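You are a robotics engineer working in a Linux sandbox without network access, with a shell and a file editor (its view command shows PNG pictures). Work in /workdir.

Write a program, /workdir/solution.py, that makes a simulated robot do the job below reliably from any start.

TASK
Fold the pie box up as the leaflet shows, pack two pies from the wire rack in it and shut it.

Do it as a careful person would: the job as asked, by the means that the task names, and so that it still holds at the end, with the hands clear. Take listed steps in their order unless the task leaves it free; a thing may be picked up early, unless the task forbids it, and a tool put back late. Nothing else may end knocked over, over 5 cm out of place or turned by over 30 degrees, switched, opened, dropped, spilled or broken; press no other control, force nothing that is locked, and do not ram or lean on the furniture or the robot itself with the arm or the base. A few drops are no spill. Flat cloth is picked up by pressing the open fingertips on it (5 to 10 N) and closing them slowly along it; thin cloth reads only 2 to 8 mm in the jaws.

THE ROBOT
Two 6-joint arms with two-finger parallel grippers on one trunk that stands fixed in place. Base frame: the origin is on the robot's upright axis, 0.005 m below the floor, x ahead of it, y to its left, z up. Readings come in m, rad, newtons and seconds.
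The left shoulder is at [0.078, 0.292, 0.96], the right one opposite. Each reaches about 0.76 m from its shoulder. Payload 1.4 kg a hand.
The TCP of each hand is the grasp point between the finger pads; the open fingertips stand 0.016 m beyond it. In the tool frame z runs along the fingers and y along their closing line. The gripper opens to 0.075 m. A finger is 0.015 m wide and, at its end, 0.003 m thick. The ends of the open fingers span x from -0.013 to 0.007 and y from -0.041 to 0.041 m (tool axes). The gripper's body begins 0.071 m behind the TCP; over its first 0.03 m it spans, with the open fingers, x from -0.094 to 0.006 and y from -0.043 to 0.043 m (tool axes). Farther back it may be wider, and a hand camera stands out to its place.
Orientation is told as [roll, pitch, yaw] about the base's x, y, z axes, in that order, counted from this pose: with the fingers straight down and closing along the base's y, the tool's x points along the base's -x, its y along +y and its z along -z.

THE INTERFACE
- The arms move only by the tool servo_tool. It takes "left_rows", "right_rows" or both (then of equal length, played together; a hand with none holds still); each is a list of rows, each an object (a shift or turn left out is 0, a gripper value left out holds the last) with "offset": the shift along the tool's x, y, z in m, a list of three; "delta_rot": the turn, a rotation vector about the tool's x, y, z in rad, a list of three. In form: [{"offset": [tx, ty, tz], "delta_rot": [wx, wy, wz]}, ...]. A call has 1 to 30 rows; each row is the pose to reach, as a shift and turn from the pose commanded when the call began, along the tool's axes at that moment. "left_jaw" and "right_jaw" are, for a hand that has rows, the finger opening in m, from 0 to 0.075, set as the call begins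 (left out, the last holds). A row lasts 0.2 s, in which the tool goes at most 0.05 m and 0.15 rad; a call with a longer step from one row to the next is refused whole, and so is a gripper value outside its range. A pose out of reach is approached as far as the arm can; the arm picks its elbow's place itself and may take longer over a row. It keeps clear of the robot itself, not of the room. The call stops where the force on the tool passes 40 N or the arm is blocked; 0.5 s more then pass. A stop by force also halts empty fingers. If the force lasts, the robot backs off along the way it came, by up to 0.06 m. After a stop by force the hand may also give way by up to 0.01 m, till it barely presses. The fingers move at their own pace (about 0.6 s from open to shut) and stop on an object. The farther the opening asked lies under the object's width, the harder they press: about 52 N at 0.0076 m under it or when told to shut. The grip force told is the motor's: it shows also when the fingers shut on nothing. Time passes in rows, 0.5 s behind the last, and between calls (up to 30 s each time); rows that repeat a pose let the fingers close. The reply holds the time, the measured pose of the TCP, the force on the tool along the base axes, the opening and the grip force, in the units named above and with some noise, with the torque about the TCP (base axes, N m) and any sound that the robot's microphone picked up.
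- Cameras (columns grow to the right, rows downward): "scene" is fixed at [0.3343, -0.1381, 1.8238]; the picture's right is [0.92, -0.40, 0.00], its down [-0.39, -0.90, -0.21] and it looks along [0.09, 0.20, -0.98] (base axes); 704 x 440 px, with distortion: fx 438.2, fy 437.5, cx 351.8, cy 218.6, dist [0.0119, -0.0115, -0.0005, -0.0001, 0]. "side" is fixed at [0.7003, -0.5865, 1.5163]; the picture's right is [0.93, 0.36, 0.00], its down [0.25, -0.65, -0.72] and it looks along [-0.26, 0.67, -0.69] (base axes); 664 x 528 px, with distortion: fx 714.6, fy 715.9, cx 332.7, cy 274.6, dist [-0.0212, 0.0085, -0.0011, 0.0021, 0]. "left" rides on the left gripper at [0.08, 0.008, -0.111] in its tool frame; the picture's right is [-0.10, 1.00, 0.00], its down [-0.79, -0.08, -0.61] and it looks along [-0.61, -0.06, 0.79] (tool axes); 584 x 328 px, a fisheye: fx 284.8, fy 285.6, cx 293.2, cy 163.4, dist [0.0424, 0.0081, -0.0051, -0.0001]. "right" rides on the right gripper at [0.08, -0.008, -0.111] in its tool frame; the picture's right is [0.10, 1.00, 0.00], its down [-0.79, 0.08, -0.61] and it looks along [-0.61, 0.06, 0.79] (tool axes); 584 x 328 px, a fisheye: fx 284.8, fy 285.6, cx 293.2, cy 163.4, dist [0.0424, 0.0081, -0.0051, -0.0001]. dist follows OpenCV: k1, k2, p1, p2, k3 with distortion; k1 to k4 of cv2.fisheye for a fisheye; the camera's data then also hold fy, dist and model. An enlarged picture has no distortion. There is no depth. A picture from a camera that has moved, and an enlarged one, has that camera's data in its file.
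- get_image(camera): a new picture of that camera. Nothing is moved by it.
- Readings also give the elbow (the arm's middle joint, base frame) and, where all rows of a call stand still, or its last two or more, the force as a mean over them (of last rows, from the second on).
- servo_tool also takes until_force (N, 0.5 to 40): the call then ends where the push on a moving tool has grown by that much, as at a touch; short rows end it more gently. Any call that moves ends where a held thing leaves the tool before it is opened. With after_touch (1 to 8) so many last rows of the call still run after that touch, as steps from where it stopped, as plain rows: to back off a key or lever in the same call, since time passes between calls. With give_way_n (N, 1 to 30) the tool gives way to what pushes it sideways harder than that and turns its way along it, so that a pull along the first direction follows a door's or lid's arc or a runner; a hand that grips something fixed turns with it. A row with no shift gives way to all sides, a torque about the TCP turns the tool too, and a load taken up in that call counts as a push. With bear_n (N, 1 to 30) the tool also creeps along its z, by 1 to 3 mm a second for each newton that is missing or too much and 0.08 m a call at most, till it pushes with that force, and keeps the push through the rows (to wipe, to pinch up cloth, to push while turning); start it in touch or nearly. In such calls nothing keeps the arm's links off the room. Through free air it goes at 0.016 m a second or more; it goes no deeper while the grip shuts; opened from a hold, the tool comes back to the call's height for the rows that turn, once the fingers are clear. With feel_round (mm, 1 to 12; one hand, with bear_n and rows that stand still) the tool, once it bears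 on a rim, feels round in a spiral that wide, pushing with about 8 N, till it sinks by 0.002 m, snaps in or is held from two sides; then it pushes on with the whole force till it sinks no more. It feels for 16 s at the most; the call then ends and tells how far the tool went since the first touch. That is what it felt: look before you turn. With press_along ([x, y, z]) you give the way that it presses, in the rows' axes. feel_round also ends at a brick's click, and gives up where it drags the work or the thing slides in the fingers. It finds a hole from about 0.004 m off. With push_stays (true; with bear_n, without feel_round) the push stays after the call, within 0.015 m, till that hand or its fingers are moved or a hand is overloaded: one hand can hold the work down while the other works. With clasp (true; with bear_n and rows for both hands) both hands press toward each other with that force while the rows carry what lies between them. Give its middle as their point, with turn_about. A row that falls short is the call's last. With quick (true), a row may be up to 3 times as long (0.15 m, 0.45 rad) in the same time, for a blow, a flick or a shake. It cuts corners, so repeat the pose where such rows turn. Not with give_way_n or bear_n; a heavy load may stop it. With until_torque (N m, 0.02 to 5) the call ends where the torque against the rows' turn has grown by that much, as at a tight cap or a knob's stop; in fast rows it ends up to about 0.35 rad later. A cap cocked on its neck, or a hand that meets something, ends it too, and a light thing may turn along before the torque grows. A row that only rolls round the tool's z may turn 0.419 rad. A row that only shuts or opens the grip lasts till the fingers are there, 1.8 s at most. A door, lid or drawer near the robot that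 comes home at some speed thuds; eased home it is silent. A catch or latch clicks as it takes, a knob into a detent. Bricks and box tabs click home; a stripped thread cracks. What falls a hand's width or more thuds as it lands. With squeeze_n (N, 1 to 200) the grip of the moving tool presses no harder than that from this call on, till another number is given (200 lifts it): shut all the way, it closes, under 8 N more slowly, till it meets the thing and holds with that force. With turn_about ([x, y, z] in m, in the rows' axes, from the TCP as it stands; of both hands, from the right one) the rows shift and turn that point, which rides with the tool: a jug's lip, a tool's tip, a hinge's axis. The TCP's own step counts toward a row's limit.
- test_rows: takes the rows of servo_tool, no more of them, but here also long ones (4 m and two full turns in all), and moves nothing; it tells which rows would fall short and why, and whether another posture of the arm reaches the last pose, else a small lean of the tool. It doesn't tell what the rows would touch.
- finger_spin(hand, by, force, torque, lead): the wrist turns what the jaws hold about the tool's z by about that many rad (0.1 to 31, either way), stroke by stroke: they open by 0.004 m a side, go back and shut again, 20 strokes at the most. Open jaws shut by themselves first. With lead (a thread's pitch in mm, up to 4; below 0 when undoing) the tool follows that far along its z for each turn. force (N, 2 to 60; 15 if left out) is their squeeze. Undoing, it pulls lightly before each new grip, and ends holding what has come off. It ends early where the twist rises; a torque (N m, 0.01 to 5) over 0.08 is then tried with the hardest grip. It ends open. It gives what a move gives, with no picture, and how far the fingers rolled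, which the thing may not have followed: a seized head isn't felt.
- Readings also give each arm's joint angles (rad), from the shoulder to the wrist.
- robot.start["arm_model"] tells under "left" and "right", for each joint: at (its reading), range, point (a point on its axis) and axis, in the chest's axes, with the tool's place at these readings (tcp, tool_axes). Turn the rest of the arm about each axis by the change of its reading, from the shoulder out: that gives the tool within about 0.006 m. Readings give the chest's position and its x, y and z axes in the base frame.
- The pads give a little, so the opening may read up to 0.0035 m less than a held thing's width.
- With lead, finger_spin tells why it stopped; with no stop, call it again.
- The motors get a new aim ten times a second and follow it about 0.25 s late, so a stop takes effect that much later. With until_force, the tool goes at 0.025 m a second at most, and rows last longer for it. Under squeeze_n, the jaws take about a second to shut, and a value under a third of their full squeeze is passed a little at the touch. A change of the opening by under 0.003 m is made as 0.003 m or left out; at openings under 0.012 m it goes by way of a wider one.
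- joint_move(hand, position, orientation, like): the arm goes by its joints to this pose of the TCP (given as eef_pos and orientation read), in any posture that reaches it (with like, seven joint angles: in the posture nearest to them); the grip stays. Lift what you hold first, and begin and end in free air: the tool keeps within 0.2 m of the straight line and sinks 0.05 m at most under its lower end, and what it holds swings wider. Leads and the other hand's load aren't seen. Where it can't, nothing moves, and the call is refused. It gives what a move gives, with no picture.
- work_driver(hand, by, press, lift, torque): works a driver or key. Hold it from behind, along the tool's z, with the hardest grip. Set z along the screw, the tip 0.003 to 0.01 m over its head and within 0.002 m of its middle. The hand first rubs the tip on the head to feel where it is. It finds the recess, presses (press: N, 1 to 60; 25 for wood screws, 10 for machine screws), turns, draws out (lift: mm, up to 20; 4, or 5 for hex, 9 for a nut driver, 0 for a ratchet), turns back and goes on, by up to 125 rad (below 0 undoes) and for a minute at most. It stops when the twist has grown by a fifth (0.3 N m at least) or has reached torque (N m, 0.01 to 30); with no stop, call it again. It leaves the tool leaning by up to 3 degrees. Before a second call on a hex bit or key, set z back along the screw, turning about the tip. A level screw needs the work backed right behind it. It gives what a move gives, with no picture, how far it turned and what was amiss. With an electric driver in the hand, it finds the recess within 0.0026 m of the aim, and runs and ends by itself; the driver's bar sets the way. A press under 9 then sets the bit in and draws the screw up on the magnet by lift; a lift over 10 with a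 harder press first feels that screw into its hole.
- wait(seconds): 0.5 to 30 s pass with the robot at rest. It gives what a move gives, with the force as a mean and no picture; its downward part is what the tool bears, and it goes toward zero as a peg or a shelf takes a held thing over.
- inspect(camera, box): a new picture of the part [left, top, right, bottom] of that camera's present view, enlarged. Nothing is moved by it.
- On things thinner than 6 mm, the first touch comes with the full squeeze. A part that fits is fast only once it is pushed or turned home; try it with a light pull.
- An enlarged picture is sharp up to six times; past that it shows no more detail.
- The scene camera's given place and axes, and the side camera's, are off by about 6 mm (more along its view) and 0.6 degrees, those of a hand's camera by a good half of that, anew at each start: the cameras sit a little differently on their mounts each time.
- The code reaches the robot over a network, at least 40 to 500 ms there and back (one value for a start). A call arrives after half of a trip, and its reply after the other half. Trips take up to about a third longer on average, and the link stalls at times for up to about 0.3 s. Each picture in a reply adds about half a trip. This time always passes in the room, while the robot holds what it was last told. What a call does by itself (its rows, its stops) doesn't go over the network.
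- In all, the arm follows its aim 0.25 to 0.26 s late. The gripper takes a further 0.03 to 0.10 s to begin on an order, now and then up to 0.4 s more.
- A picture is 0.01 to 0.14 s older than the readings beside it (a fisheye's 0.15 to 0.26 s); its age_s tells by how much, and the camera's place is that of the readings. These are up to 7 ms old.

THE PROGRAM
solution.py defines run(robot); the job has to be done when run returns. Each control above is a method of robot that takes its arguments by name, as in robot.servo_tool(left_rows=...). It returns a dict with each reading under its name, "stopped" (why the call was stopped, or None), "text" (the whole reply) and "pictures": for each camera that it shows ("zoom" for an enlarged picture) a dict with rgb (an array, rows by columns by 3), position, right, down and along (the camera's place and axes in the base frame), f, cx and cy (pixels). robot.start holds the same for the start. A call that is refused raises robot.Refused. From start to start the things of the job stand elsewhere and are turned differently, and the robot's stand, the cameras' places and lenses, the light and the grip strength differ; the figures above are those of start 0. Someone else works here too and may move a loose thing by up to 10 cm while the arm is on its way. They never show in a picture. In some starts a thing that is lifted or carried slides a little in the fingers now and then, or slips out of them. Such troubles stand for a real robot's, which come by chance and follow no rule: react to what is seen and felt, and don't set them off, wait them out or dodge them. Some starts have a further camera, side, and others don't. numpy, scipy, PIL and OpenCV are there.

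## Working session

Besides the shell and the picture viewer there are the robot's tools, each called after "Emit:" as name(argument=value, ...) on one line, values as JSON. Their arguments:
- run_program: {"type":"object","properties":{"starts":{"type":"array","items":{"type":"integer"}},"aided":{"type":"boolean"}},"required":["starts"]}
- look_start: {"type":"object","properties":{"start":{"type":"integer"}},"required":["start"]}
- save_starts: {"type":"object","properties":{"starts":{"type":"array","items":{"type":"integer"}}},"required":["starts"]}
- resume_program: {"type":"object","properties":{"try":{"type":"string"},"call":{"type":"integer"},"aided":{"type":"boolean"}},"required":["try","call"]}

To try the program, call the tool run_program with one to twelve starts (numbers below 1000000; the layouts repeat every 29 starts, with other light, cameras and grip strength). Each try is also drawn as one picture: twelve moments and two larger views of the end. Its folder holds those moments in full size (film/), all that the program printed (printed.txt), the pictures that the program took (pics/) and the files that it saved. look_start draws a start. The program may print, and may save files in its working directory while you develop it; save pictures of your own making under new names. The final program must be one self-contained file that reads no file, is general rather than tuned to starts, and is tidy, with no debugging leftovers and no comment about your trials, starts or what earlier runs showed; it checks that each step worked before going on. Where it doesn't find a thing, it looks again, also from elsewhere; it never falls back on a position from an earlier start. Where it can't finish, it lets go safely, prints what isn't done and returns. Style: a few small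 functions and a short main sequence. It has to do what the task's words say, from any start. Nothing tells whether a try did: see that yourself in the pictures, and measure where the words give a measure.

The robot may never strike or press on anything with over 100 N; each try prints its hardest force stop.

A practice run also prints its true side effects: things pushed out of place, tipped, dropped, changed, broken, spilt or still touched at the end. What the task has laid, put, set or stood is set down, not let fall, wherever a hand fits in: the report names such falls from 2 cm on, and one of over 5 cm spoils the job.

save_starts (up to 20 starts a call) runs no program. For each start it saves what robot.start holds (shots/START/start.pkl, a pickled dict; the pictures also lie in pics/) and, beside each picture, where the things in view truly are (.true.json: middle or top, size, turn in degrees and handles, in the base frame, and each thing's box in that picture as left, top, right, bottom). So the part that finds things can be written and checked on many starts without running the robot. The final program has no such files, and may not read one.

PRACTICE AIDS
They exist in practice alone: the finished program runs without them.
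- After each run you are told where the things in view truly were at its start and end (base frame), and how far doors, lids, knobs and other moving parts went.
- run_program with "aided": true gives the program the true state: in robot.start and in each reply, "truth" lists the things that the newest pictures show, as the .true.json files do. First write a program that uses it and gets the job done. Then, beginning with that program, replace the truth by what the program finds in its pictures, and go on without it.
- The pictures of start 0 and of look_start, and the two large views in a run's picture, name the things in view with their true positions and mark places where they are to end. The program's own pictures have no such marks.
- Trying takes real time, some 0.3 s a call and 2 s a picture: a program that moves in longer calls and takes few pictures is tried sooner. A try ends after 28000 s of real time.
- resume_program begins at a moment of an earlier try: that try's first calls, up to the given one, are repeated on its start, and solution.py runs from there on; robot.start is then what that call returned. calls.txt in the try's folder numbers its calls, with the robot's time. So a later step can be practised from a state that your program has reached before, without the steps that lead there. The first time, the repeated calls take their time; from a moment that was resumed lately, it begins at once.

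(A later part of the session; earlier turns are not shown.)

```bash
cd /workdir && cat s/g_fold.py
```

```text
# ---------------------------------------------------------------- folding

FLIPS = (1, -1)


def other(hand):
    return HANDS[hand == "left"]


def upright(pitch, *rest):
    return (pitch / 60) ** 2


def holding_plans(rig, hand, xs):
    """Shut fingers that hold the blank down at a spot."""
    def aims(x, y, spin, roll, pitch):
        spot = place(rig.box.frame, [x, y, 0])
        aim = fingers(pose(rz(heading(spot - rig.arms[hand].foot) + 90 + spin), spot), (0, 0, 0), roll, 0, pitch, 1, -1)
        return [aim, raised(aim, 50)]
    return rig.plans(hand, aims, xs, (-35, 0, 35), (-90, -45, 0, 45, 90), (-35, -18, 0, 18, 35), (0, 15, 30), down=20,
                     dislike=lambda x, y, spin, roll, pitch: (y / 150) ** 2 + (roll ** 2 + pitch ** 2) / 8000
                     + 20 * (place(inv(rig.brink) @ rig.box.frame, [x, y, 0])[0] < 25))


def steadying_plans(rig, hand):
    """Shut fingers that lie on the front wall's top with their slanted edge, leaning away from the lid."""
    def aims(y, spin, lean):
        point = np.array([-14.0, 0, 3.5])
        aim = Aim(rig.box.frame @ pose(rz(spin) @ DOWN @ ry(lean), [65, y, 53]) @ pose(at=-point), point, 0)
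        return [aim, raised(aim, 40)]
    return rig.plans(hand, aims, (0, -25, 25), (0, -20, 20, -40, 40), (55, 48), touching=FRONT + EARS, down=20,
                     dislike=lambda y, spin, lean: (y / 80) ** 2 + (spin / 80) ** 2)


def either(rig, aims_of, *choices, **options):
    return sorted((plan for hand in HANDS for plan in rig.plans(hand, aims_of, *choices, **options)), key=lambda plan: plan.cost)


def hold_down(rig, plan, start, along=0, down=20):
    """One hand holds the box down while the other gets ready."""
    come_to_box(rig, **{other(plan.hand): start, plan.hand: raised(plan.aims[0], 12)})
    rig.press(plan.hand, plan.aims[0], (along, 0, -down))


def ease_off(rig, plan):
    rig.move(plan.hand, plan.aims[0], plan.aims[0], raised(plan.aims[0], 15))


def lift_edge(rig, hand, aim, edge, roll):
    """One fingertip holds the flat card down; the other is squeezed against the edge and lifts it as the hand rolls."""
    rig.press(hand, aim(0, 0, -2.6, 72), (0, 0, -20), beside=aim(-2, 10, -2.6, 75))
    rig.grip(hand, 0, squeeze=8)
    rig.move(hand, *[aim(1 + 8 * part, 0, roll * part, 70.5 - 8 * part) for part in np.linspace(0, 1, 9)],
             push=(0, 0, -20), jaw=0, squeeze=16)
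    rep("lifted", hand)
    rig.move(hand, *[aim(9, 3, roll - 2, rig.arms[hand].jaw)] * 2)
    rig.move(hand, aim(3, 10, roll - 7, 66), aim(0, 12, 0, 72), jaw=75)


def bend_edge(rig, hand, aim, edge, roll):
    """Span the panel from its crease to its edge and roll the hand."""
    rig.press(hand, aim(0, 0, -2.6, edge + 12), (0, 0, -11), beside=aim(-3, 10, -2.6, edge + 18))
    rig.move(hand, aim(3, 0, roll, rig.grip(hand, 0, squeeze=13)), push=(0, 0, -8), swing=0.08)
    rig.wait(2)
    rep("bent", hand)
    width = rig.arms[hand].jaw
    eased = max(0.62 * roll - 11 - 0.38 * np.degrees(np.arccos(min(width / 51, 1))), 0)
    rig.move(hand, aim(3, 1, eased, width))
    rig.move(hand, *[aim(width / 3 - 20, 8, eased, 60 + width / 4)] * 2, aim(width / 2 - 25, 12, 0, 75), jaw=75)


def overbend(rig, hand, aim, edge, roll):
    """One fingertip holds the card down inside while the other closes and pushes the panel far over."""
    rig.press(hand, aim(-2, 0, -2.6, 72), (0, 0, -16), beside=aim(0, 10, -2.6, 75))
    for width, inward in zip((64, 58, 52, 46, 40, 35, 30, 26), (0, 0, 0, 0, 0, 3, 6, 8)):
        rig.move(hand, aim(-inward, 0, roll, width), push=(0, 0, -22 - inward / 4), jaw=width, swing=0.07)
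        rep("over", hand)
    rig.wait(6)
    rep("bent", hand)
    for width in (38, 50, 62, 75):
        rig.move(hand, aim(0, 0, roll, width), push=(0, 0, -14), jaw=width)
    rig.move(hand, aim(4, 10, 0, 75))


def crease(rig, name):
    """Bend a panel of the lying blank a stage farther toward upright, with one hand."""
    hinge, length, angle = rig.box.hinge(name), rig.box.length(name), rig.box.angles[name]
    edge = length * cos(angle) + CARD * sin(angle)
    if angle < 7:
        stroke, foot, widths, rolls, after = lift_edge, edge - 71.3, (75, 60), [22.5], 10
    elif angle < 60:
        stroke, foot, widths, rolls, after = bend_edge, -5, (edge + 18, edge / 3), [48, 38, 28], min(angle + 24, 68)
    else:
        stroke, foot, widths, rolls, after = overbend, max(-length - 10, edge - 69), (75, 8), [33], 87

    def aim(x, z, roll, width, *way):
        return fingers(hinge, (foot + x, 0, z), roll, width, *way or plan.way[1:], -1)

    def aims(roll, *way):
        return [aim(0, z, -3, widths[0], *way) for z in (15, 0)] + [aim(0, 0, roll, width, *way) for width in widths]
    cost, plan = best([either(rig, aims, rolls, (0, -10, 10, 20, -20), FLIPS, touching=(name,), down=22,
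                              dislike=lambda roll, pitch, flip: (rolls[0] - roll) / 12 + abs(pitch) / 20)])
    yield cost
    come_to_box(rig, **{plan.hand: plan.aims[0]})
    stroke(rig, plan.hand, aim, edge, plan.way[0])
    rig.box = rig.box.folded({name: after})


def sprung(angle):
    """The angle that a crease keeps after it was held at this one."""
    return 0.63 * (angle - 14)


def pinch(box, name, grip, askew=0, width=3):
    """Jaws on the two faces of a panel.

    A grip tells how far from the crease and along it the fingers end, from which side they come, and which way round.
    """
    angle, (radius, along, side, flip) = box.angles[name], grip
    return fingers(box.hinge(name), (radius * cos(angle), along, radius * sin(angle)), angle + askew - 90, width, side * flip, flip)


def drag(rig, frame, goal, spots, widths=(0,), touching=()):
    """Bear on a lying thing among these spots of it and slide it over the table.

    It swings the less, the wider the fingertips stand and the nearer they are to the line along which its middle goes.
    """
    way = unit((goal - frame)[:3, 3])

    def start(hand, spot, width, spin, pitch):
        spot = place(frame, spot)
        aim = fingers(pose(rz(heading(spot - rig.arms[hand].foot) + 90 + spin), spot), (0, 0, 0), 0, 0, pitch, 1, 1)
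        return aim._replace(width=width)

    def aims(*grip):
        aim = start(*grip)
        return [aim._replace(tool=tool) for tool in steps @ aim.tool]

    def dislike(hand, spot, width, spin, pitch):
        tips = place(inv(frame) @ start(hand, spot, width, spin, 0).tool, grid([min(pitch, 6.5)], [-width / 2, width / 2], [TIP]))
        beyond = np.max(np.abs(tips) - np.abs(spots).max(0))
        return 20 * (beyond > 5) + (np.cross(frame[:3, :3] @ spot, way)[2] / (12 + width)) ** 2 + upright(pitch) + abs(spin) / 300 - width / 100
    steps = np.array(through([frame, goal], 50, 0.2)) @ inv(frame)
    _, plan = best(*([rig.plans(hand, aims, [hand], spots, widths, range(-90, 91, 18), (0, 10, 20, 30, 40, 48, 54), touching=touching, down=12,
                                dislike=dislike)] for hand in HANDS))
    hand, (first, *later, last), push = plan.hand, plan.aims, (4.5 * way - [0, 0, 10]) @ rig.box.frame[:3, :3]
    come_to_box(rig, **{hand: raised(first, 25)})
    rig.press(hand, first, (0, 0, -10))
    rig.move(hand, first, first, push=push)
    rig.move(hand, *later, last, last, push=push, step=8)
    rep("dragged", hand, snap=True)
    rig.move(hand, last, last, last)
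    rig.move(hand, raised(last, 25))


def standing_sides(box):
    return [name for name in SIDES if box.angles[name] > 55]


def lead_box(rig, boxes, sides):
    """Take the box by one of these sides and lead it through these states.

    That sets the side upright: a little inward while the front wall has to pass it, then a little outward for the wings.
    """
    def aims(name, *grip):
        angle = 86 if rig.loose == LID else min(rig.box.angles[name] + 15, 92)
        steps = [pinch(box.folded({name: angle}), name, (20, *grip)) for box in boxes]
        return [drawn_back(steps[0], 50)._replace(width=34), *steps, drawn_back(steps[-1], 50)]
    cost, plan = best([either(rig, aims, sides, (0, -20, 20), (0, 15, -15, 30, -30, 40, -40), FLIPS,
                              touching=SIDES, boxes=boxes[:1] + boxes + boxes[-1:])])
    yield cost
    back, *steps, away = plan.aims
    come_to_box(rig, **{plan.hand: back})
    rig.move(plan.hand, steps[0])
    rig.take(plan.hand)
    rig.move(plan.hand, *[raised(aim, 2) for aim in steps], steps[-1], step=10, swing=0.05)
    rep("led", plan.hand)
    rig.box = boxes[-1]
    rig.grip(plan.hand, 25)
    rig.move(plan.hand, away)


def square_side(rig, name):
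    return lead_box(rig, [rig.box], [name])


def shift_box(rig, frame):
    return lead_box(rig, [Box(one, rig.box.angles) for one in through([rig.box.frame, frame], 40, 0.2)], standing_sides(rig.box))


def tip_box(rig, name, end):
    """Tip the box over a wall's crease and back, so that the table folds that wall. The lying card needs room to slide."""
    hinge, angles = rig.box.hinge(name), np.linspace(0, end, round(end / 14))
    boxes = [Box(hinge @ pose(ry(angle)) @ inv(hinge) @ rig.box.frame, {**rig.box.angles, name: max(angle, sprung(end) - 5)})
             for angle in [*angles, end, end, *angles[::-1]]]
    for cost in lead_box(rig, boxes, SIDES):
        yield cost + np.exp(4 - clearance(rig.box.edges()[:, 0], 0, rig.obstacles()) / 6)


def turn_panel(rig, name, ends, grips, touching=()):
    """Take a panel by its faces and turn it about its crease while the other hand holds the box down.

    Jaws that start askew turn the panel as they shut, which spares the wrist some of the turn.
    """
    box, start = rig.box, rig.box.angles[name]
    spots = [-30, 0, 30] + [-200, -150, -95] * int(box.angles["back wall"] < 6) + [95, 152] * int(box.angles["front wall"] < 6)

    def aims(end, grip, askew, count=5):
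        ready = pinch(box, name, grip, askew, 34 + 0.8 * askew)
        return [drawn_back(ready, 45), ready] + [pinch(box.folded({name: angle}), name, grip)
                                                 for angle in np.linspace(start + askew, end, count)]

    def dislike(end, grip, askew):
        return ends.index(end) * 0.7 + grips.index(grip) / len(grips) / 3 + askew / 100
    askews = np.unique(np.clip([0, 25, 45], 0, max(105 - start, 0)))
    works = [rig.plans(hand, aims, ends, grips, askews, touching=(name, *touching), dislike=dislike) for hand in HANDS]
    cost, work, hold = best(*((work, steadying_plans(rig, other(hand)) if rig.packed else holding_plans(rig, other(hand), spots))
                              for hand, work in zip(HANDS, works) if work))
    yield cost
    (end, grip, askew), (back, ready, taken, *turned) = work.way, aims(*work.way, 10)
    hold_down(rig, hold, back, down=16)
    rig.move(work.hand, ready)
    rep("ready", work.hand, snap=True)
    rig.move(work.hand, taken, step=8, jaw=20 + askew / 4)
    rig.take(work.hand)
    rig.move(work.hand, *turned, swing=0.13)
    rig.wait(14 if name in WINGS else 3)      # the longer a crease is held, the less it springs back
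    rep("turned", work.hand, snap=True)
    rig.box = box.folded({name: sprung(end)})
    eased = [pinch(box.folded({name: angle}), name, grip) for angle in np.linspace(end, max(sprung(end), start + askew), 9)]
    rig.move(work.hand, *eased, swing=0.14)
    rig.grip(work.hand, 18)
    rig.move(work.hand, drawn_back(eased[-1], 45))
    ease_off(rig, hold)


def fold_in(rig, name):
    """Fold an ear or a wing so far over that it stays square; where the wrist can't turn that far, part of the way.

    Fingers whose wide side faces the crease have to lean away from it, and on a wing they would meet the flap.
    """
    up = int(np.sign(rig.box.hinge(name)[2, 1]))
    radius, along, last, touching = (46, 3, 160, ()) if name in EARS else (34, 8, 156, LID[1:3])
    sides = [(side, up) for side in (90, 80, 100, 75, 70, 110, 60)] + [(side, -up) for side in (75, 65, 85, 55) if name in EARS]
    return turn_panel(rig, name, [last] + [end for end in (135, 105) if sprung(end) > rig.box.angles[name] + 15],
                      [(radius, along * up, side * up, flip) for side, flip in sides], touching)


def fold_flap(rig):
    """The flap is left springy, so that it clamps the shut lid."""
    return turn_panel(rig, "flap", [104], list(product([20], [0], (0, 20, -20, 40, -40, 60, -60), FLIPS)))


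# The upper fingertip (x, z), the hand's roll and its opening, from the front wall's crease.
ROLL_UP = [(120, 22, -35, 0), (90, 22, -40, 0), (76, 52, -45, 15), (57, 73, -45, 30), (34, 86, -45, 44), (12, 90, -45, 44),
           (-3, 90, -43, 44), (-13, 83, -41, 44), (-17, 72, -39, 44), (-18, 62, -37, 44), (-18, 55, -36, 48),
           (-19, 50, -35, 48), (-20, 49, -35, 48), (-26, 53, -33, 54), (-33, 54, -30, 60), (-39, 52, -25, 66)]
ROLL_IN = [(-41, 46, -19, 66), (-41, 40, -13, 66), (-39, 33, -7, 66), (-36, 27, -3, 62), (-33, 21, 0, 57), (-29, 16, 0, 51),
           (-26, 14, 0, 45)]


def close_wall(rig, hand, aim, width):
    """Hard pinches walk the inner wall's tabs over the base to the slots."""
    for _ in range(10):
        rig.move(hand, aim, jaw=width)
        rig.move(hand, *[aim] * 6, jaw=0)
        rep("pinch", hand)
        if rig.arms[hand].jaw < 12:
            return
    raise Trouble("the front wall does not close")


def clinch(rig, hand, aim):
    """Close the double wall, then stroke it down in a light pinch until its tabs click."""
    for width, squeeze, down in ((28, 10, 19), (16, 7, 19), (16, 12, 24), (20, 10, 22)):
        close_wall(rig, hand, aim, width)
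        rig.grip(hand, 0, squeeze)
        rig.move(hand, *[aim] * 12, push=(0, 0, -down))
        rep("stroked", hand)
        rig.move(hand, *[aim] * 3)
        if rig.clicks > 1:
            break
    rig.grip(hand, 75)


def roll_front(rig):
    """A finger rolls the front wall up and the inner wall over the ears."""
    def aims(path, *way):
        return [fingers(rig.box.hinge("front wall"), (x, 0, z), roll, width, *way, -1) for x, z, roll, width in path]
    works = rig.plans("right", lambda *way: aims((ROLL_UP + ROLL_IN)[1::3], *way), (-10, 0, 10, 20, 30), FLIPS,
                      touching=FRONT + EARS[:2], dislike=upright)
    cost, work, hold = best([works, works and holding_plans(rig, "left", (-45, -32, -20))])
    yield cost
    steps = aims(ROLL_UP, *work.way)
    hold_down(rig, hold, drawn_back(steps[0], 25), down=19)
    rig.force(10, right=steps)
    rig.force(18, right=aims(ROLL_IN, *work.way))
    clinch(rig, "right", *aims([(-8, 16, 0, 10)], *work.way))
    rig.box = rig.box.folded(dict(zip(FRONT, (90, 80, 100))))
    ease_off(rig, hold)


def press_tabs(rig):
    """Close the double wall if its tabs have not clicked yet, then press on its top over each of them."""
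    def aims(spin, lean, flip):
        wall = rig.box.hinge("front wall") @ pose(at=[-3.2, 0, 0])
        return [fingers(wall, (0, 0, 16), 0, 70, lean, flip)] + [
            fingers(wall @ pose(rz(spin), [0, y, 52]), (0, 0, 0), 0, 0, 0, flip) for y in (-40, 40)]
    cost, plan = best([either(rig, aims, (90, -90, 50, -50), (0, -15, 15), FLIPS, touching=FRONT + EARS, down=22,
                              dislike=lambda spin, lean, flip: upright(lean) - abs(spin) / 90 + 1)])
    yield cost
    low, *tops = plan.aims
    if rig.clicks < 2:
        come_to_box(rig, **{plan.hand: low})
        clinch(rig, plan.hand, low)
    come_to_box(rig, **{plan.hand: raised(tops[0], 15)})
    for aim in tops:
        rig.press(plan.hand, aim, (0, 0, -12))
        rig.move(plan.hand, aim, aim, push=(0, 0, -22))
        rep("tab", plan.hand)
        rig.move(plan.hand, aim, aim, raised(aim, 15))
    if rig.clicks > 1:
        rig.box = rig.seen = rig.box.folded(dict.fromkeys(FRONT + SIDES + EARS[:2], 90))
        rig.loose = LID


def behind(box, wall, name, radius, gap=CARD + 1):
    """A spot on the outer face of a panel, so far from its crease, as seen from the crease of a wall."""
    return place(inv(box.hinge(wall)) @ box.hinge(name) @ pose(ry(-box.angles[name])), [radius, 0, -gap])


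def lid_pushers(box, *way):
    """One finger lifts the lid's end and bends the lid over; the other comes to lie behind the back wall."""
    hinge, sag, aims = box.hinge("back wall"), box.angles["lid"], []
    swing = list(zip(np.linspace(box.angles["back wall"] - 6, 91, 7), [sag] * 7, np.multiply([115, 115, 107, 92, 74, 62, 62], sag < 25)))
    swing += [(91, sag, radius) for radius in (20, 40) if sag >= 25] + [(91, lid, 62) for lid in np.arange(56, min(sag + 6, 55), -8)[::-1]]
    for wall, lid, radius in swing:
        bent = box.folded({"back wall": wall, "lid": lid})
        upper = behind(bent, "back wall", "lid", radius)
        span = (behind(bent, "back wall", "back wall", 38, 0) - upper)[::2]
        aims.append(fingers(hinge, upper, max(heading(span), -25 - 0.55 * wall, -62), min(norm(span), np.clip(2 * wall - 90, 0, 74)), *way, -1))
    overhang = place(inv(hinge), box.edges()[:, 0])[:, 0].max() - place(inv(hinge) @ aims[0].tool, aims[0].point)[0]
    return [aims[0]._replace(tool=pose(at=hinge[:3, 0] * (overhang + 22)) @ aims[0].tool), *aims]


def flap_tuckers(box, *way):
    """One finger bends the flap in behind the front wall; the other takes the lid down."""
    def spot(name, radius, lid, flap=90):
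        return behind(box.folded({"back wall": 90, "lid": lid, "flap": flap}), "front wall", name, radius)
    hinge = box.hinge("front wall")
    bent = (64, 118, 30, -26)       # the angles of lid and flap, the finger's distance from the flap's crease, the hand's roll
    tuck = [*np.linspace((52, box.angles["flap"], 35, -30), bent, 8), *np.linspace(bent, (81, 110, 13, -13), 8)]
    return ([fingers(hinge, spot("flap", radius, lid, flap), roll, 40, *way, 1) for lid, flap, radius, roll in tuck]
            + [fingers(hinge, spot("lid", 90, lid), -13, 70, *way, -1) for lid in (84, 87, 90, 93)])


def shut_lid(rig):
    """The left hand brings the lid over while the right holds the box, then backs it while the right tucks it in."""
    box, leans = rig.box, range(-45, 46, 15)
    cost, left, right = best([
        rig.plans("left", lambda *way: lid_pushers(box, *way), leans, FLIPS, touching=LID + EARS, dislike=upright),
        rig.plans("right", lambda *way: flap_tuckers(box, *way), leans, FLIPS, touching=FRONT + EARS + LID, down=8, dislike=upright)])
    more, _, hold = best([[left], steadying_plans(rig, "right")])
    yield max(cost, more)
    (below, *steps), tucks = left.aims, right.aims
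    hold_down(rig, hold, below, along=-5, down=18)
    rig.box = rig.seen = box.folded({"back wall": sprung(91), "lid": sprung(80)})
    if rig.force(17, left=steps) > 11:
        raise Trouble("the wings do not go in")
    ease_off(rig, hold)
    rig.move("right", drawn_back(raised(hold.aims[0], 15), 70))
    rep("released %s" % (right.way,), "left", snap=True)
    rig.box = box.folded({"back wall": 90, "lid": 50})
    rig.travel({"right": rig.arms["right"].solve(drawn_back(tucks[0], 25).tool)}, right=tucks[0].width)
    rig.force(8, left=steps[-1:] * len(tucks), right=tucks)
    rig.wait(15)
    rep("pressed", "right", snap=True)
    rig.box = box.folded(dict.fromkeys(LID, 89))
    rig.move("right", tucks[-1], raised(tucks[-1], 30), step=5)
    rig.move("left", drawn_back(steps[-1], 30), step=5)
    rep("up", "left", snap=True)
```

```bash
cd /workdir && cat s/i_main.py; cat S.py; cat x.py; cat build.py; cat t_job.py
```

```text
# ---------------------------------------------------------------- the job

HANDY = np.array([385, 150, -85])      # x, y and heading at which both arms reach all of the box


def room(rig, frames, outline, feet, solids):
    """For each frame, how far a thing's outline there stays from other things, and its feet from the table's edge."""
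    return np.minimum(clearance(place(frames, outline), 0, solids), place(inv(rig.brink) @ frames, feet)[..., 0].min(-1))


def spot_of(box):
    return np.r_[box.frame[:2, 3], (heading(box.frame[:, 0]) + 180) % 360 - 180]


def frame_at(rig, spots):
    return pose(rz(spots[..., 2]), spots * [1, 1, 0] + [0, 0, rig.box.frame[2, 3]])


def free_spots(rig, offset):
    """Places (x, y, heading) on a lattice to which the box can be slid, the handiest first. The flat blank isn't turned."""
    here = spot_of(rig.box)
    headings = np.arange(-121, -24, 12) + 12 * offset if standing_sides(rig.box) else here[2:]
    spots = grid(np.arange(310, 511, 25) + 25 * offset, np.arange(-90, 311, 40) + 40 * offset, headings)
    spots = spots[norm((spots - here) * [1, 1, 3], axis=1) > 16]
    paths = frame_at(rig, np.linspace(here, spots, 12))
    outline, solids = Box(pose(), rig.box.angles).edges()[::8, 0], [COLUMN, *rig.obstacles()]
    gaps = room(rig, paths, outline, grid([-69, 69], [-82, 82], [0]), solids)
    lying = grid([-180 * (rig.box.angles["back wall"] < 15), 150 * (rig.box.angles["front wall"] < 15)], [0], [0])
    spots = spots[(gaps.min(0) >= min(gaps[0, 0], 5) - 3) & (np.minimum(gaps[-1], room(rig, paths[-1], outline, lying, solids)) > 12)]
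    return spots[np.argsort(norm((spots - HANDY) / [35, 70, 16], axis=1) + norm((spots - here) / [100, 150, 40], axis=1))]


def easy_spot(rig, step, args):
    """Where the arms can do a step with ease; the box stays where it is unless that is much worse."""
    def cost(frame):
        trial = copy(rig)
        trial.box = Box(frame, rig.box.angles)
        with suppress(Trouble):
            return next(step(trial, *args))
        return np.inf
    least, goal, enough = cost(rig.box.frame) - 1.5, spot_of(rig.box), 1.5
    for spot in chain(*(free_spots(rig, offset) for offset in (0, 0.5))) if least > enough else []:
        there = cost(frame_at(rig, spot))
        if there < least:
            least, goal = there, spot
        enough += 0.04 * (there < np.inf)
        if least < enough:
            break
    rep("way %.1f %s" % (least, goal if goal[0] % 0.5 == 0 else None), plain=True)
    return goal


def slide_box(rig, goal):
    """Bring the box to a spot, in legs that an arm can do in one grip."""
    for _ in range(8):
        here = spot_of(rig.box)
        way = (goal - here) * [1, 1, bool(standing_sides(rig.box))]
        if norm(way * [1, 1, 3]) < 15:
            return
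        if standing_sides(rig.box):
            list(shift_box(rig, frame_at(rig, here + way / np.ceil(norm(way / [190, 190, 65])))))
        else:
            middle = rig.box.frame @ pose(at=[-45, 0, 0])
            drag(rig, middle, pose(at=way) @ middle, grid([-45, 0, 45, 85], [-45, 0, 45], [0]))
            rig.box = Box(pose(at=way) @ rig.box.frame, rig.box.angles)
        look_at_box(rig)


def attempt(rig, done, step, *args, tries=4, needed=True, looks=(look_at_box,)):
    """Repeat a step, looking again each time, until it is done. A step yields its cost before it moves anything."""
    reason = "it did not stay as it should"
    for _ in range(tries):
        if done():
            return
        try:
            rep("== %s %s" % (step.__name__, args), plain=True)
            slide_box(rig, easy_spot(rig, step, args))
            list(step(rig, *args))
        except Trouble as trouble:
            rep("TROUBLE %s" % trouble, *HANDS, trouble=True)
            reason = trouble
            rig.let_go()
        for look in looks:
            try:
                look(rig)
            except Trouble as trouble:
                rep("TROUBLE in look %s" % trouble, *HANDS, trouble=True)
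                rig.let_go()
                look(rig)
    if needed and not done():
        raise Trouble(reason)


def past(rig, name, angle):
    return lambda: rig.box.angles[name] > angle


def raise_sides(rig):
    for name in sorted(SIDES, key=lambda side: rig.box.hinge(side)[0, 3]):
        attempt(rig, past(rig, name, 74), crease, name, tries=12)
        attempt(rig, past(rig, name, 85), crease, name, tries=2, needed=False)


def fold_ears(rig):
    for angle, name in product((85, 76), EARS):
        attempt(rig, past(rig, name, angle), fold_in, name, tries=5)


def close_front(rig):
    def rolled():
        return rig.clicks > 1 or rig.box.angles["front wall"] > 78 and sum(rig.box.angles[name] for name in FRONT) > 235
    attempt(rig, past(rig, "front wall", 15), tip_box, "front wall", 55)
    for last in (False, False, True):
        for name in () if rolled() else SIDES:
            attempt(rig, past(rig, name, 86), square_side, name, tries=1, needed=False)
        attempt(rig, rolled, roll_front, tries=1, needed=last)
    attempt(rig, lambda: rig.loose == LID, press_tabs)


def raise_lid(rig):
    attempt(rig, past(rig, "back wall", 28), tip_box, "back wall", 84)
    for name in WINGS:
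        attempt(rig, past(rig, name, 84), fold_in, name, tries=5)
        attempt(rig, past(rig, name, 89), fold_in, name, tries=1, needed=False)
    attempt(rig, past(rig, "flap", 42), fold_flap)


def pack_pies(rig):
    looks = (look_at_box, look_at_pies)
    look_at_pies(rig)
    for count in (1, 2):
        attempt(rig, lambda: all(picking_cost(rig, pie) < 2.5 for pie in rig.pies), pull_rack, needed=False, looks=looks)
        attempt(rig, lambda: len(rig.packed) >= count, pack_pie, tries=6, looks=looks)
    with suppress(Trouble):
        tidy_up(rig)


def tidy_up(rig):
    attempt(rig, lambda: rack_is_home(rig), return_rack, tries=3, looks=(look_at_box, look_at_rack))


def close_lid(rig):
    def shut():
        return rig.box.angles["back wall"] + rig.box.angles["lid"] > 172
    for count in range(5):
        attempt(rig, shut, shut_lid, tries=1, needed=count == 4)
        if shut():
            return
        for name in SIDES * (count > 0):
            attempt(rig, shut, square_side, name, tries=1, needed=False)
        for name in WINGS * (count == 2):
            attempt(rig, past(rig, name, 90), fold_in, name, tries=1, needed=False)
        attempt(rig, past(rig, "flap", 35), fold_flap, needed=False)


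STAGES = {survey: "finding the things", raise_sides: "folding up the sides", fold_ears: "folding in the ears",
          close_front: "closing the front wall", raise_lid: "folding the back wall, wings and flap",
          pack_pies: "packing the pies", close_lid: "shutting the lid", tidy_up: "putting the rack back if it was pulled"}


def run(robot):
    rig, left = Rig(robot), dict(STAGES)
    try:
        for stage in STAGES:
            stage(rig)
            del left[stage]
    except (Trouble, robot.Refused) as trouble:
        print(f"Stopped because {trouble}. Not done: {'; '.join(left.values())}.")
        rig.let_go()
    with suppress(Trouble):
        rig.approach()
import glob,time,pickle,json,sys,os
os.environ.setdefault('OMP_NUM_THREADS','1');os.environ.setdefault('OPENBLAS_NUM_THREADS','1')
from truth import truth,start
from mont import mont
def rep(*a,**k): pass
def note(*a,**k): pass
for f in sorted(glob.glob('/workdir/s/[a-z]_*.py')): exec(compile(open(f).read(),f,'exec'))
np.set_printoptions(precision=2,suppress=True,linewidth=200)
LOC={'pie box':(0,0),'pie box back wall':(-94.7,0),'pie box front wall':(94.8,0),'pie box lid':(-184.2,0),'pie box lid flap':(-269.1,0),'pie box wall top':(123.7,0),'pie box left side':(0,-107.2),'pie box right side':(0,107.2),'pie box left lid wing':(-187.2,-96.2),'pie box right lid wing':(-187.2,96.2),'pie box left back ear':(-94.2,-107.1),'pie box right back ear':(-94.2,107.1),'pie box left front ear':(95.1,-106.8),'pie box right front ear':(95.1,106.8),'pie box inner wall':(151.8,0)}
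def flatbox(T):
    n=[k for k in LOC if k in T]
    a=np.array([complex(*LOC[k]) for k in n]);b=np.array([complex(*T[k]['centre'][:2]) for k in n])*1000
    r=np.sum((b-b.mean())*np.conj(a-a.mean()));r/=abs(r);o=b.mean()-r*a.mean()
    return pose(rz(np.degrees(np.angle(r))),[o.real,o.imag,(T['pie box']['centre'][2]+sum(T['pie box']['foot_top_z']))/3*1000])
def truebox(s): return flatbox(truth(s)[0])
def diff(A,B): d=inv(A)@B;return np.r_[d[:3,3],heading(d[:3,0])]
def loadpic(f):
    c=json.load(open(f.replace('.png','.json')));c['rgb']=cv2.imread(f)[...,::-1].copy();return c
class R0:
    def __init__(s,st): s.start=st

def sviews(s,fix=True):
    st=start(s);rig=Rig(R0(st));rig.read(st)
    b=[a.balls(a.joints,a.jaw) for a in rig.arms.values()]+[(BEAM,np.full(len(BEAM),70))]
    c,r=map(np.concatenate,zip(*b))
    return [View(st['pictures'][k],camera_pose(st['pictures'][k]),c,r) for k in('scene','side')]
def plan_img(V,z,S=4.2):
    X,Y=np.meshgrid(np.arange(920,20,-S),np.arange(720,-600,-S),indexing='ij');P=np.stack([X,Y,0*X+z],-1)
    im=None
    for v in V:
        i=sample(v.shade,v.spots(P))[...,:3];im=i if im is None else np.where(np.isnan(im),i,im)
    im=np.exp(im);im=np.nan_to_num(im*150/np.nanmedian(im[...,0])).clip(0,255).astype(np.uint8)[...,::-1].copy()
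    return im,lambda p:np.int32(np.stack([(720-p[...,1])/S,(920-p[...,0])/S],-1))
def out(s,r='058'): return pickle.load(open(f'runs/{r}_start{s}/out.pkl','rb'))
def mkview(rig,pic,cam,J={}):
    for h,j in J.items(): rig.arms[h].joints=j
    b=[a.balls(a.joints,a.jaw) for a in rig.arms.values()]+[(BEAM,np.full(len(BEAM),70))]
    a=rig.arms.get(cam)
    return View(pic,a.camera(a.joints,a.slack,a.error) if a else rig.mounts[cam]@camera_pose(pic),*map(np.concatenate,zip(*b)))
def mktours(rig,o):
    T=[]
    for h,(P,J,Sl) in zip(HANDS,o['tours']):
        rig.arms[h].jaw=0
        T.append((np.array([mkview(rig,p,h,{**o['J'],h:j}) for p,j in zip(P,J)]),J,Sl))
    return T
def draw(v,box=None,m=None,k=1):
    im=v.picture['rgb'][...,::-1].copy();im[np.isnan(v.shade[...,0])]//=2;im=cv2.resize(im,None,fx=k,fy=k)
    if box is not None:
        e=box.edges()
        for p in v.spots(e[box.shown(v.camera[:3,3]),0]): cv2.circle(im,np.int32((p+.5)*k),k-1,(0,0,255),-1)
    if m is not None:
        for p in m.spots: cv2.circle(im,np.int32((p+.5)*k),k-1,(255,0,0),-1)
    return im
def dryrig(s):
    f=f'/workdir/v/dry{s}.pkl'
    if not os.path.exists(f):
        V=sviews(s);F=truebox(s);b=find_brink(V,F)[0];pickle.dump((b,find_leaflet(V,F,b)[0]),open(f,'wb'))
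    F=truebox(s);T,pies=truth(s);rig=Rig(R0(start(s)));rig.box=Box(F);rig.brink,rig.leaflet=pickle.load(open(f,'rb'))
    rig.pies=[pose(rz(p['yaw']),[*np.array(p['centre'][:2])*1000,F[2,3]+20]) for p in pies];d=(rig.pies[1]-rig.pies[0])[:3,3]
    rig.rack=pose(rz(heading(d)),rig.pies[0][:3,3]+d/2-[0,0,10])
    for a in rig.arms.values(): a.error[9:12]=np.random.default_rng(s).normal(0,.04,3)
    return rig
SH={'left side':'LS','right side':'RS','left front ear':'LF','right front ear':'RF','left back ear':'LB','right back ear':'RB','front wall':'FW','wall top':'WT','inner wall':'IW','back wall':'BW','lid':'LID','flap':'FL','left wing':'LW','right wing':'RW'}
def shots(r): return pickle.load(open(f'/workdir/runs/{r.replace(":","_start")}/shots.pkl','rb'))
def shot_views(s):
    b=list(s['balls'])+[(BEAM,np.full(len(BEAM),70))];c,r=map(np.concatenate,zip(*b))
    return [View({**p,'rgb':cv2.imdecode(p['rgb'],1)},cam,c,r) for p,cam in s['views']]
def angs(a): return ' '.join('%s%.0f'%(SH[k],v) for k,v in a.items() if k in SH and abs(v)>2)
def sheet(ims,H=420):
    ims=[cv2.resize(i,None,fx=H/i.shape[0],fy=H/i.shape[0],interpolation=cv2.INTER_AREA) for i in ims]
    rows=[np.hstack(ims[i:i+2]) for i in range(0,len(ims),2)];w=max(r.shape[1] for r in rows)
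    return np.vstack([cv2.copyMakeBorder(r,0,0,0,w-r.shape[1],0) for r in rows])
def ckrig(a):
    r,s,c=a.split(':');K=pickle.load(open(f'/workdir/runs/{r}_start{s}/ck.pkl','rb'))
    c=[k for k in map(pickle.loads,K.values()) if k['D']['calls']==int(c)][0]
    for p in c['start']['pictures'].values(): p['rgb']=np.zeros(p['rgb'],np.uint8)
    rig=Rig(R0(c['start']));vars(rig).update(c['rig']);rig.box=Box(**c['box']);rig.seen=Box(**c['seen'])
    for h,a in rig.arms.items(): vars(a).update(c['arms'][h])
    rig.D=c['D'];return rig
from S import *
rig=Rig(R0(start(17)));a=rig.arms['left'];O=pickle.load(open('runs/077_start17/probe.pkl','rb'));Q=[];free=0
for P,t in O:
    m=re.search(r"short: row 13 \(row 13: the arm would meet the robot's body; short by ([\d.]+) m",t)
    if not m:
        if 'short' not in t or 'no row' in t.lower(): s=0;free+=1
        else: continue
    else: s=float(m[1])*1000
    T=pose(at=[s,0,0])@P;c,r=a.balls(a.inverse(T),75,False);Q.append((bool(m),T,c))
print(len(Q),free);pickle.dump((Q,r),open('v/probe.pkl','wb'))
keep=np.ones(len(r),bool);keep[[30,31]]=False
rows=[]
for hit,T,c in Q:
    g=np.array([clearance(c[k:k+1],r[k],[TRUNK]) if keep[k] else 999 for k in range(len(r))]);k=g.argmin();rows.append((hit,k,g[k],*c[k]))
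R=np.array(rows)
for lo,hi in((0,780),(780,820),(820,860),(860,915),(915,1100)):
  for y0,y1 in((-300,100),(100,230),(230,360),(360,700)):
    m=(R[:,5]>=lo)&(R[:,5]<hi)&(R[:,4]>=y0)&(R[:,4]<y1)
    if m.any(): print((lo,hi),(y0,y1),'n',m.sum(),'free',int((R[m,0]==0).sum()),np.percentile(R[m&(R[:,0]>0),2],[0,25,50,75,100]).round() if (R[m,0]>0).any() else '')
print('by ball')
for ks in([*range(0,8),*range(11,19)],[8,9,10,19,20,21],range(22,28),[28],[29],[37],[38]):
    m=np.isin(R[:,1],ks)&(R[:,0]>0)&(R[:,2]<25)
    if m.any(): print(list(ks)[:3],m.sum(),np.percentile(R[m,2],[0,25,50,75,90,100]).round(),'z',np.percentile(R[m,5],[0,50,100]).round())
rig=ckrig('075:17:642');box=rig.box;name='left wing';up=-1;a=rig.arms['left']
for spot in((431,-7,-84),(460,70,-73),(447,-30,-91),(435,-10,-97)):
  box=Box(frame_at(rig,np.array(spot)),rig.box.angles)
  for side in(80,75,70):
    g=(34,8*up,side*up,up);askew=45
    ready=pinch(box,name,g,askew,34+.8*askew);A=[drawn_back(ready,45),ready]+[pinch(box.folded({name:x}),name,g) for x in(45,75)]
    J=a.solve(np.array([x.tool for x in A]));o=[]
    for tr in(True,False):
        c,r=a.balls(J,70,tr);G=clearance(c[...,None,:],r[:,None],[TRUNK]);i,k=np.unravel_index(G.argmin(),G.shape);o.append((int(i),int(k),int(G.min()),c[i,k].round().tolist()))
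    print(spot,side,(a.leeway(J)*150-5).round(),o)
# usage: build.py [run_startN:call ...]  -> embeds those checkpoints
import sys,glob,pickle,zlib,base64
src=''.join(open(f).read() for f in sorted(glob.glob('s/[a-y]_*.py'))+['dev.py','t.py'])
CK=[]
for a in sys.argv[1:]:
    r,s,c=a.split(':');K=pickle.load(open(f'runs/{r}_start{s}/ck.pkl','rb'));m=[(t,k) for t,k in K.items() if pickle.loads(k)['D']['calls']==int(c)];assert m,a;CK+=m
    print(a,m[0][0],[l[:60] for l in open(f'runs/{r}_start{s}/calls.txt') if l.split()[0].strip(':.')==c])
src+=f"\nSTATES={base64.b64encode(zlib.compress(pickle.dumps(CK)))!r}\n"
open('solution.py','w').write(src);compile(src,'s','exec')
import symtable,builtins
def undefined(t,G):
    return [(t.get_name(),s.get_name()) for s in t.get_symbols() if s.is_global() and s.is_referenced() and s.get_name() not in G]+[u for c in t.get_children() for u in undefined(c,G)]
T=symtable.symtable(src,'s','exec');u=undefined(T,{s.get_name() for s in T.get_symbols() if s.is_assigned() or s.is_imported()}|set(dir(builtins)));assert not u,u
def main(robot):
    rig=setup(robot)
    for stage in list(STAGES)[1:]: stage(rig)
```

```bash
cd /workdir && cat s/h_pies.py dev.py dry.py lg.sh ed.py
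```

```text
# ---------------------------------------------------------------- packing

PITCHES = (0, 10, -10, 20, -20, 30, 40)


def pie_grip(frame, width, pitch, flip):
    return drawn_back(fingers(frame, (0, 0, 8), 0, width, pitch, flip), -13.5)


def picking_cost(rig, pie):
    plans = either(rig, lambda *way: [pie_grip(pie, 75, *way), raised(pie_grip(pie, 75, *way), 60)], PITCHES, FLIPS,
                   touching=("rack", 0, 1), dislike=upright)
    return plans[0].cost if plans else np.inf


def slide_rack(rig, goal):
    drag(rig, rig.rack, goal, grid([-84, -45, 0, 45, 84], range(-38, 39, 19), [2.5]), (0, 40, 72), ("rack",))
    rig.rack, rig.pies = goal, [goal @ inv(rig.rack) @ pie for pie in rig.pies]


def pull_rack(rig):
    """Draw the rack toward the arms until they reach its pies."""
    shifts = grid(range(-280, 1, 20), range(-160, 261, 20), [0])
    paths = pose(at=np.multiply.outer(np.linspace(0, 1, 6), shifts)) @ rig.rack
    outline = rim(oblong(*RACK), 15)[:, 0]
    gaps = room(rig, paths, outline, outline, rig.box.solids() + rig.obstacles(["rack", 0, 1]))
    shifts = shifts[gaps.min(0) >= min(gaps[0, 0], 20)]
    costs = [max(picking_cost(rig, pose(at=shift) @ pie) for pie in rig.pies) + norm(shift) / 300 for shift in shifts]
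    yield min(costs)
    if rig.rack_home is None:
        rig.rack_home = rig.rack
    slide_rack(rig, pose(at=shifts[np.argmin(costs)]) @ rig.rack)


def rack_is_home(rig):
    home = rig.rack_home
    return home is None or norm((rig.rack - home)[:3, 3]) < 40 and abs(home[:, 0] @ rig.rack[:, 0]) > cos(22)


def return_rack(rig):
    """Slide the rack back, stopping a finger's width short: at home it may be out of reach or stand on a mat."""
    yield 0
    short = pose(at=20 * unit((rig.rack - rig.rack_home)[:3, 3]))
    slide_rack(rig, short @ rig.rack_home @ pose(rz(180 * (rig.rack_home[:, 0] @ rig.rack[:, 0] < 0))))


def pack_pie(rig):
    """Take the nearer loose pie and set it down along a free side of the box."""
    index = np.argmin([norm(pie[:2, 3]) for pie in rig.pies])
    pie, side = rig.pies[index], -np.sign(rig.packed[0][1, 3]) if rig.packed else 1

    def bed(spin):
        return rig.box.frame @ pose(rz(spin), [-5, 33 * side, 9.5])

    def aims(spin, *way):
        take, put = pie_grip(pie, 75, *way), pie_grip(bed(spin), 58, *way)
        over = [raised(aim, put.tool[2, 3] + 70 - aim.tool[2, 3]) for aim in (take, put)]
        return [take, *(put._replace(tool=tool) for tool in between(over[0].tool, over[1].tool, 6)), put]
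    cost, plan = best([either(rig, aims, (90, -90), PITCHES, FLIPS, touching=("rack", index),
                              dislike=lambda spin, *way: upright(*way))])
    yield cost
    hand, (take, *over, put) = plan.hand, plan.aims
    come_to_box(rig, **{hand: over[0]._replace(width=75)})
    found, seen = find_pie(rig.view(hand), patch(pie, 30) + [0, 0, 5])
    askew, across, along = (inv(pie) @ found)[[0, 0, 1], [1, 3, 3]]
    rep("hover %.2f %.2f %.0f %.0f" % (seen, askew, across, along), plain=True)
    if seen < 0.45 or abs(askew) > 0.25 or max(abs(across), abs(along)) > 24:
        raise Trouble("the pie has been moved")
    take = pie_grip(pie @ pose(at=[across, 0, 0]), 75, *plan.way[1:])
    rig.move(hand, raised(take, 10), step=10)
    rig.move(hand, take, step=3)
    rig.grip(hand, 0, squeeze=4)
    rig.wait(1.5)
    rep("pie %.1f" % rig.reply[hand + "_grasp_force"], hand, snap=True)
    rig.way_back = [hand, take]
    for aims, step in ((over[:1], 12), (over + over[-1:], 20), ([raised(put, 10)], 10), ([put], 3)):
        if not rig.has_pie(hand):
            raise Trouble("the pie is not in the jaws")
        rig.move(hand, *aims, step=step)
        rig.way_back[1:1] = aims[::-1]
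    rig.way_back = None
    rep("set", hand, snap=True)
    rig.grip(hand, 58)
    rig.move(hand, over[-1], step=10)
    rig.packed.append(inv(rig.box.frame) @ bed(plan.way[0]))
    del rig.pies[index]


import pickle,time,re,traceback,base64,zlib
np.set_printoptions(precision=1,suppress=True,linewidth=200)
_LOG=[];_print=print
def print(*a):
    _LOG.append(' '.join(map(str,a)));open('log.txt','w').write('\n'.join(_LOG)+'\n')
SH={'left side':'LS','right side':'RS','left front ear':'LF','right front ear':'RF','left back ear':'LB','right back ear':'RB','front wall':'FW','wall top':'WT','inner wall':'IW','back wall':'BW','lid':'LID','flap':'FL','left wing':'LW','right wing':'RW'}
TN={'flap':' lid flap','left wing':' left lid wing','right wing':' right lid wing','base':''}
CEN={'base':(0,0),'back wall':(-94.7,0),'front wall':(94.8,0),'lid':(-184.2,0),'left side':(0,-107.2),'right side':(0,107.2)}
class D: ang={};told={};B=None;G=None;ims=[];rig=None;pies=[];tilt=0;calls=0;shots=[];ck={};plan='';T={};troubles=0;rack=None;snaps=[]
def upd(r):
    T={t['name']:t for t in r.get('truth',[])};nm=lambda k:'pie box'+TN.get(k,' '+k)
    D.pies=[t for t in r.get('truth',[]) if t['name']=='pie'] or D.pies;D.rack=T.get('wire rack',D.rack)
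    D.ang.update({k:T[nm(k)]['now'] for k in SH if nm(k) in T})
    D.T={**D.T,**T} if 'time' not in r else T;T=D.T
    if 'pie box' in T:
        b=T['pie box'];D.tilt=b['tilt'];m=Box(pose(),D.ang);n=[k for k in CEN if nm(k) in T]
        a=np.array([complex(*place(m.panel(k),[*CEN[k],0])[:2]) for k in n]);c=np.array([complex(*T[nm(k)]['centre'][:2]) for k in n])*1000
        y0=heading(D.B[:3,0]) if D.B is not None else 0;q=np.exp(1j*np.radians((b['yaw']-y0)%180-90+y0))
        q=np.sum((c-c.mean())*np.conj(a-a.mean()))+q*2000*(D.B is not None);q/=abs(q)+1e-9;o=c.mean()-q*a.mean()
        D.B=pose(rz(np.degrees(np.angle(q))),[o.real,o.imag,(b['centre'][2]+sum(b['foot_top_z']))/3*1000])
class Proxy:
    def __init__(s,robot,start): s.r=robot;s.start=start;s.Refused=robot.Refused
    def __getattr__(s,n):
        def f(**k):
            r=getattr(s.r,n)(**k);D.calls+=1;upd(r)
            ex=[l for l in r['text'].split('\n') if re.search('click|sound|heard|thud|stopped|reach',l)]
            if ex: print('NOTE c%d'%D.calls,[e[:170] for e in ex])
            return r
        return f
def note(*a): pass
SNAP=[0,0,{}];f0=lambda v:' '.join('%d'%round(x) for x in v)
def rep(label='',*hs,plain=False,**k):
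    o=label;rig=D.rig
    if o.startswith('plan'): D.plan=re.sub(r'np\.\w+|[\'()]','',o);return
    if o.startswith('=='): rig.wait(.5);o+=' ck%d'%D.calls;checkpoint(rig)
    if o=='look':
        b=k['box'];o+=' %.2f'%k['seen']
        if D.G is not None:
            d=inv(D.G@D.B)@b.frame;o+=' err(%s)'%' '.join([f0([*d[:2,3],heading(d[:3,0])])]+['%s%.0f>%.0f'%(SH[n],v,b.angles[n]) for n,v in D.ang.items() if abs(v-b.angles[n])>4])
        else: o+=' '+' '.join('%s%.0f'%(SH[n],b.angles[n]) for n in SH if abs(b.angles[n]-rig.seen.angles[n])>3)
    if o.startswith('check'):
        a,b,c=map(float,o.split()[1:]);o=D.plan+(' '+o)*(b-a>.04 or a<.35);D.plan=''
    if not plain:
        o+=' c%d'%D.calls
        if D.G is not None:
            d=inv(rig.box.frame)@D.G@D.B;ch={k:v for k,v in D.ang.items() if abs(v-D.told.get(k,0))>1.9};D.told.update(ch)
            o+=' [%s] %.0f/%.0f |'%(f0(d[:3,3]),heading(d[:3,0]),D.tilt)+' '.join('%s%.0f'%(SH[k],v) for k,v in ch.items())
        for h in hs: a=rig.arms[h];R=rig.box.frame[:3,:3].T;o+=' |e[%s] w%.0f P[%s]'%(f0(R@(place(a.now(),[0,0,16])-place(a.true(a.goal),[0,0,16]))),a.jaw,f0(R@np.linalg.lstsq(a.strain(a.joints,np.eye(3)[:,None],np.array([0,0,14.])).T,a.load+a.goal-a.joints,rcond=None)[0]))
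    print(o)
    if k.get('trouble'):
        snap(label[:30]);D.troubles+=1
        if D.troubles>5: raise RuntimeError('enough')
    if k.get('snap') and SNAP[0]:
        SNAP[1]+=1
        if SNAP[1]%SNAP[0]==0: snap(label,**SNAP[2])
def snap(label='',cam='side',p=(-20,0,40),half=150):
    rig=copy(D.rig);rig.mounts={**rig.mounts,'side':pose()};cam=cam if cam in rig.robot.start['pictures'] else 'scene';im=rig.view(cam,None if cam in HANDS else place(rig.box.frame,p)+grid([-half,half],[0],[0]).tolist()+0 if 0 else place(rig.box.frame,p)+half*np.r_[np.eye(3),-np.eye(3)]).picture['rgb']
    im=cv2.resize(im[...,::-1],None,fx=400/im.shape[1],fy=400/im.shape[1],interpolation=cv2.INTER_AREA);im=cv2.copyMakeBorder(im,0,400,0,0,0)[:316].copy()
    cv2.putText(im,label+' c%d'%D.calls,(3,13),0,0.4,(0,255,255),1);D.ims.append(im)
    L=D.ims+[0*im]*(-len(D.ims)%4 if len(D.ims)>4 else 0);cv2.imwrite('snaps.jpg',np.vstack([np.hstack(L[i:i+4]) for i in range(0,len(L),4)]))
def pack(v): return {**v.picture,'rgb':cv2.imencode('.jpg',v.picture['rgb'],[1,97,7,0x111111])[1]},v.camera
def checkpoint(rig):
    st={k:v for k,v in rig.robot.start.items() if k not in('pictures','truth')}
    st['pictures']={c:{**p,'rgb':p['rgb'].shape} for c,p in rig.robot.start['pictures'].items()}
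    D.ck[round(rig.reply['time'],1)]=pickle.dumps(dict(start=st,arms={h:vars(a) for h,a in rig.arms.items()},box=vars(rig.box),seen=vars(rig.seen),D={k:getattr(D,k) for k in('ang','B','G','calls')},
        rig={k:v for k,v in vars(rig).items() if k not in('robot','arms','box','reply','seen')}))
_views,_look=box_views,look_at_box
def box_views(rig):
    V=_views(rig)
    if D.G is not None:
        T=D.G@D.B;T[2,3]=rig.box.frame[2,3]
        D.shots.append(dict(views=[pack(v) for v in V],balls=[a.balls(a.joints,a.jaw) for a in rig.arms.values()],guess=vars(rig.box).copy(),true=(T,dict(D.ang)),tilt=D.tilt,call=D.calls))
    return V
def setup(robot):
    t=robot.start.get('time',0)
    if t==0:
        upd(robot.start);rig=D.rig=Rig(Proxy(robot,robot.start))
        if int(robot.start['left_eef_pos'][1]*1e4)%2: rig.mounts.pop('side',None);print('no side')
        survey(rig)
        if D.B is not None: D.G=rig.box.frame@inv(D.B)
        return rig
    CK=pickle.loads(zlib.decompress(base64.b64decode(STATES)));q=np.array(robot.start['left_joint angles'])[JOINTS]
    c=min((pickle.loads(c) for tt,c in CK if abs(tt-t)<3),key=lambda c:norm(c['arms']['left']['joints']-q))
    for p in c['start']['pictures'].values(): p['rgb']=np.zeros(p['rgb'],np.uint8)
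    rig=D.rig=Rig(Proxy(robot,c['start']));vars(rig).update({k:v for k,v in c['rig'].items() if k in vars(rig)});vars(rig.box).update(c['box']);rig.seen=Box(c['seen']['frame'],c['seen']['angles'])
    for h,a in rig.arms.items(): vars(a).update(c['arms'][h])
    for k,v in c['D'].items(): setattr(D,k,v)
    rig.read(robot.start);rep('resume');return rig
def run(robot):
    try: main(robot)
    except Exception as e: print('EXC',repr(e),[(f.name,f.lineno) for f in traceback.extract_tb(e.__traceback__)])
    pickle.dump(D.ck,open('ck.pkl','wb'));pickle.dump(D.shots,open('shots.pkl','wb'))
    with suppress(Exception): print('END',[(f0(place(inv(D.B),np.array(p['centre'])*1000)),p['tilt']) for p in D.pies],' '.join('%s%.0f'%(SH[k],v) for k,v in D.ang.items()));D.rig.approach();snap('end',half=130)
# dry run with an ideal robot: checks planning and placement over layouts
import S
from S import *
from multiprocessing import Pool
import warnings,traceback;warnings.simplefilter('ignore')
def one(s):
    log=[];t0=time.time();rig=dryrig(s)
    def play(tracks,loads={},**o):
        for h,t in tracks.items():
            a=rig.arms[h];a.goal=a.joints=a.order=t[-1];a.jaw=o.get(h+'_jaw',a.jaw/1000)*1000
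            if o.get('squeeze_n',200)<20: a.jaw=44
    rig.take=lambda h:0;rig.has_pie=lambda h:1;rig.clicks=2;rig.play=play;rig.wait=lambda s:0
    for a in rig.arms.values(): a.error[9:12]=np.random.default_rng(s).normal(0,.04,3)
    def rep(t='',*a,**k):
        if t.startswith('=='): log.append(' '+t[3:7]+''.join(w[0].upper() for w in re.findall('[a-z]+',t[t.index('('):])))
        if t.startswith('way'): log.append(re.sub(r'\.? +',',',t[4:].replace(' None','').replace('.]',']')) if 'None' not in t or float(t.split()[1])>2 else '')
        if t.startswith('plan') and 'array' in t: log.append('{'+re.sub(r'array|[ \'()]|left|right|\.0?(?=,)|plan','',t)+'}')
        if t.startswith('TROUBLE'): log.append('!'+','.join(f.name for f in traceback.extract_tb(sys.exc_info()[2])[1:])+str(spot_of(rig.box).round()))
    S.rep=rep;S.look_at_box=S.look_at_pies=S.look_at_rack=lambda r:0;S.attempt.__kwdefaults__['looks']=();S.come_to_box=lambda r,**a:r.approach(**a);rig.view=lambda *a:0
    S.find_pie=lambda v,P:(min(rig.pies,key=lambda p:norm(p[:3,3]-P.mean(0))),1)
    def pr(r):
        P,R=list(r.pies),r.rack;yield from PR(r);r.pies=[p if r.box.holds(p) else r.rack@inv(R)@p for p in P]
    def cr(r,n):
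        yield from CR(r,n)
        r.box=r.box.folded({n:{0:13,13:38,38:70,70:87.5}[r.box.angles[n]]})
    try: [st(rig) for st in list(STAGES)[1:]]
    except Trouble as e: log.append(' FAIL:%s'%str(e).replace(' ','_'))
    return f"{s} t{time.time()-t0:.0f} br{heading(rig.brink[:,0]):.0f}:"+re.sub(r' [a-zA-Z_]+(?= |$)','',''.join(log))
PR=pull_rack
for r in Pool(2).imap(one,eval(sys.argv[1])): print(r,flush=True)
# usage: lg.sh RUN START [from-regex]
f=runs/$1_start$2/log.txt
awk -v p="${3:-.}" '$0~p{f=1} f' $f | grep -v '^force\|^over\|^way.*None' | sed 's/ \[0 0 0\] -\?0\/0 |/ |/; s/-0\//0\//; s/| |/|/; s/the commanded pose is now the measured.*//; s/\.0,/,/g' | cut -c1-${W:-150} | awk '/^==/{printf "\n%s ",$0;next}{printf "%s; ",$0}'; echo
# tiny editing helpers (dev only)
def sub(f,a,b,n=1):
    s=open(f).read();assert s.count(a)>=1,(f,a[:60]);assert n==0 or s.count(a)==n,(f,s.count(a),a[:60]);open(f,'w').write(s.replace(a,b))
def cut(f,a,b,new):
    s=open(f).read();i=s.index(a);j=s.index(b,i+1) if b else len(s);open(f,'w').write(s[:i]+new+s[j:])
A,B,C,D,E,F,G,H,I=['s/'+n+'.py' for n in 'a_geo b_arm c_cam d_box e_rig f_see g_fold h_pies i_main'.split()]
```

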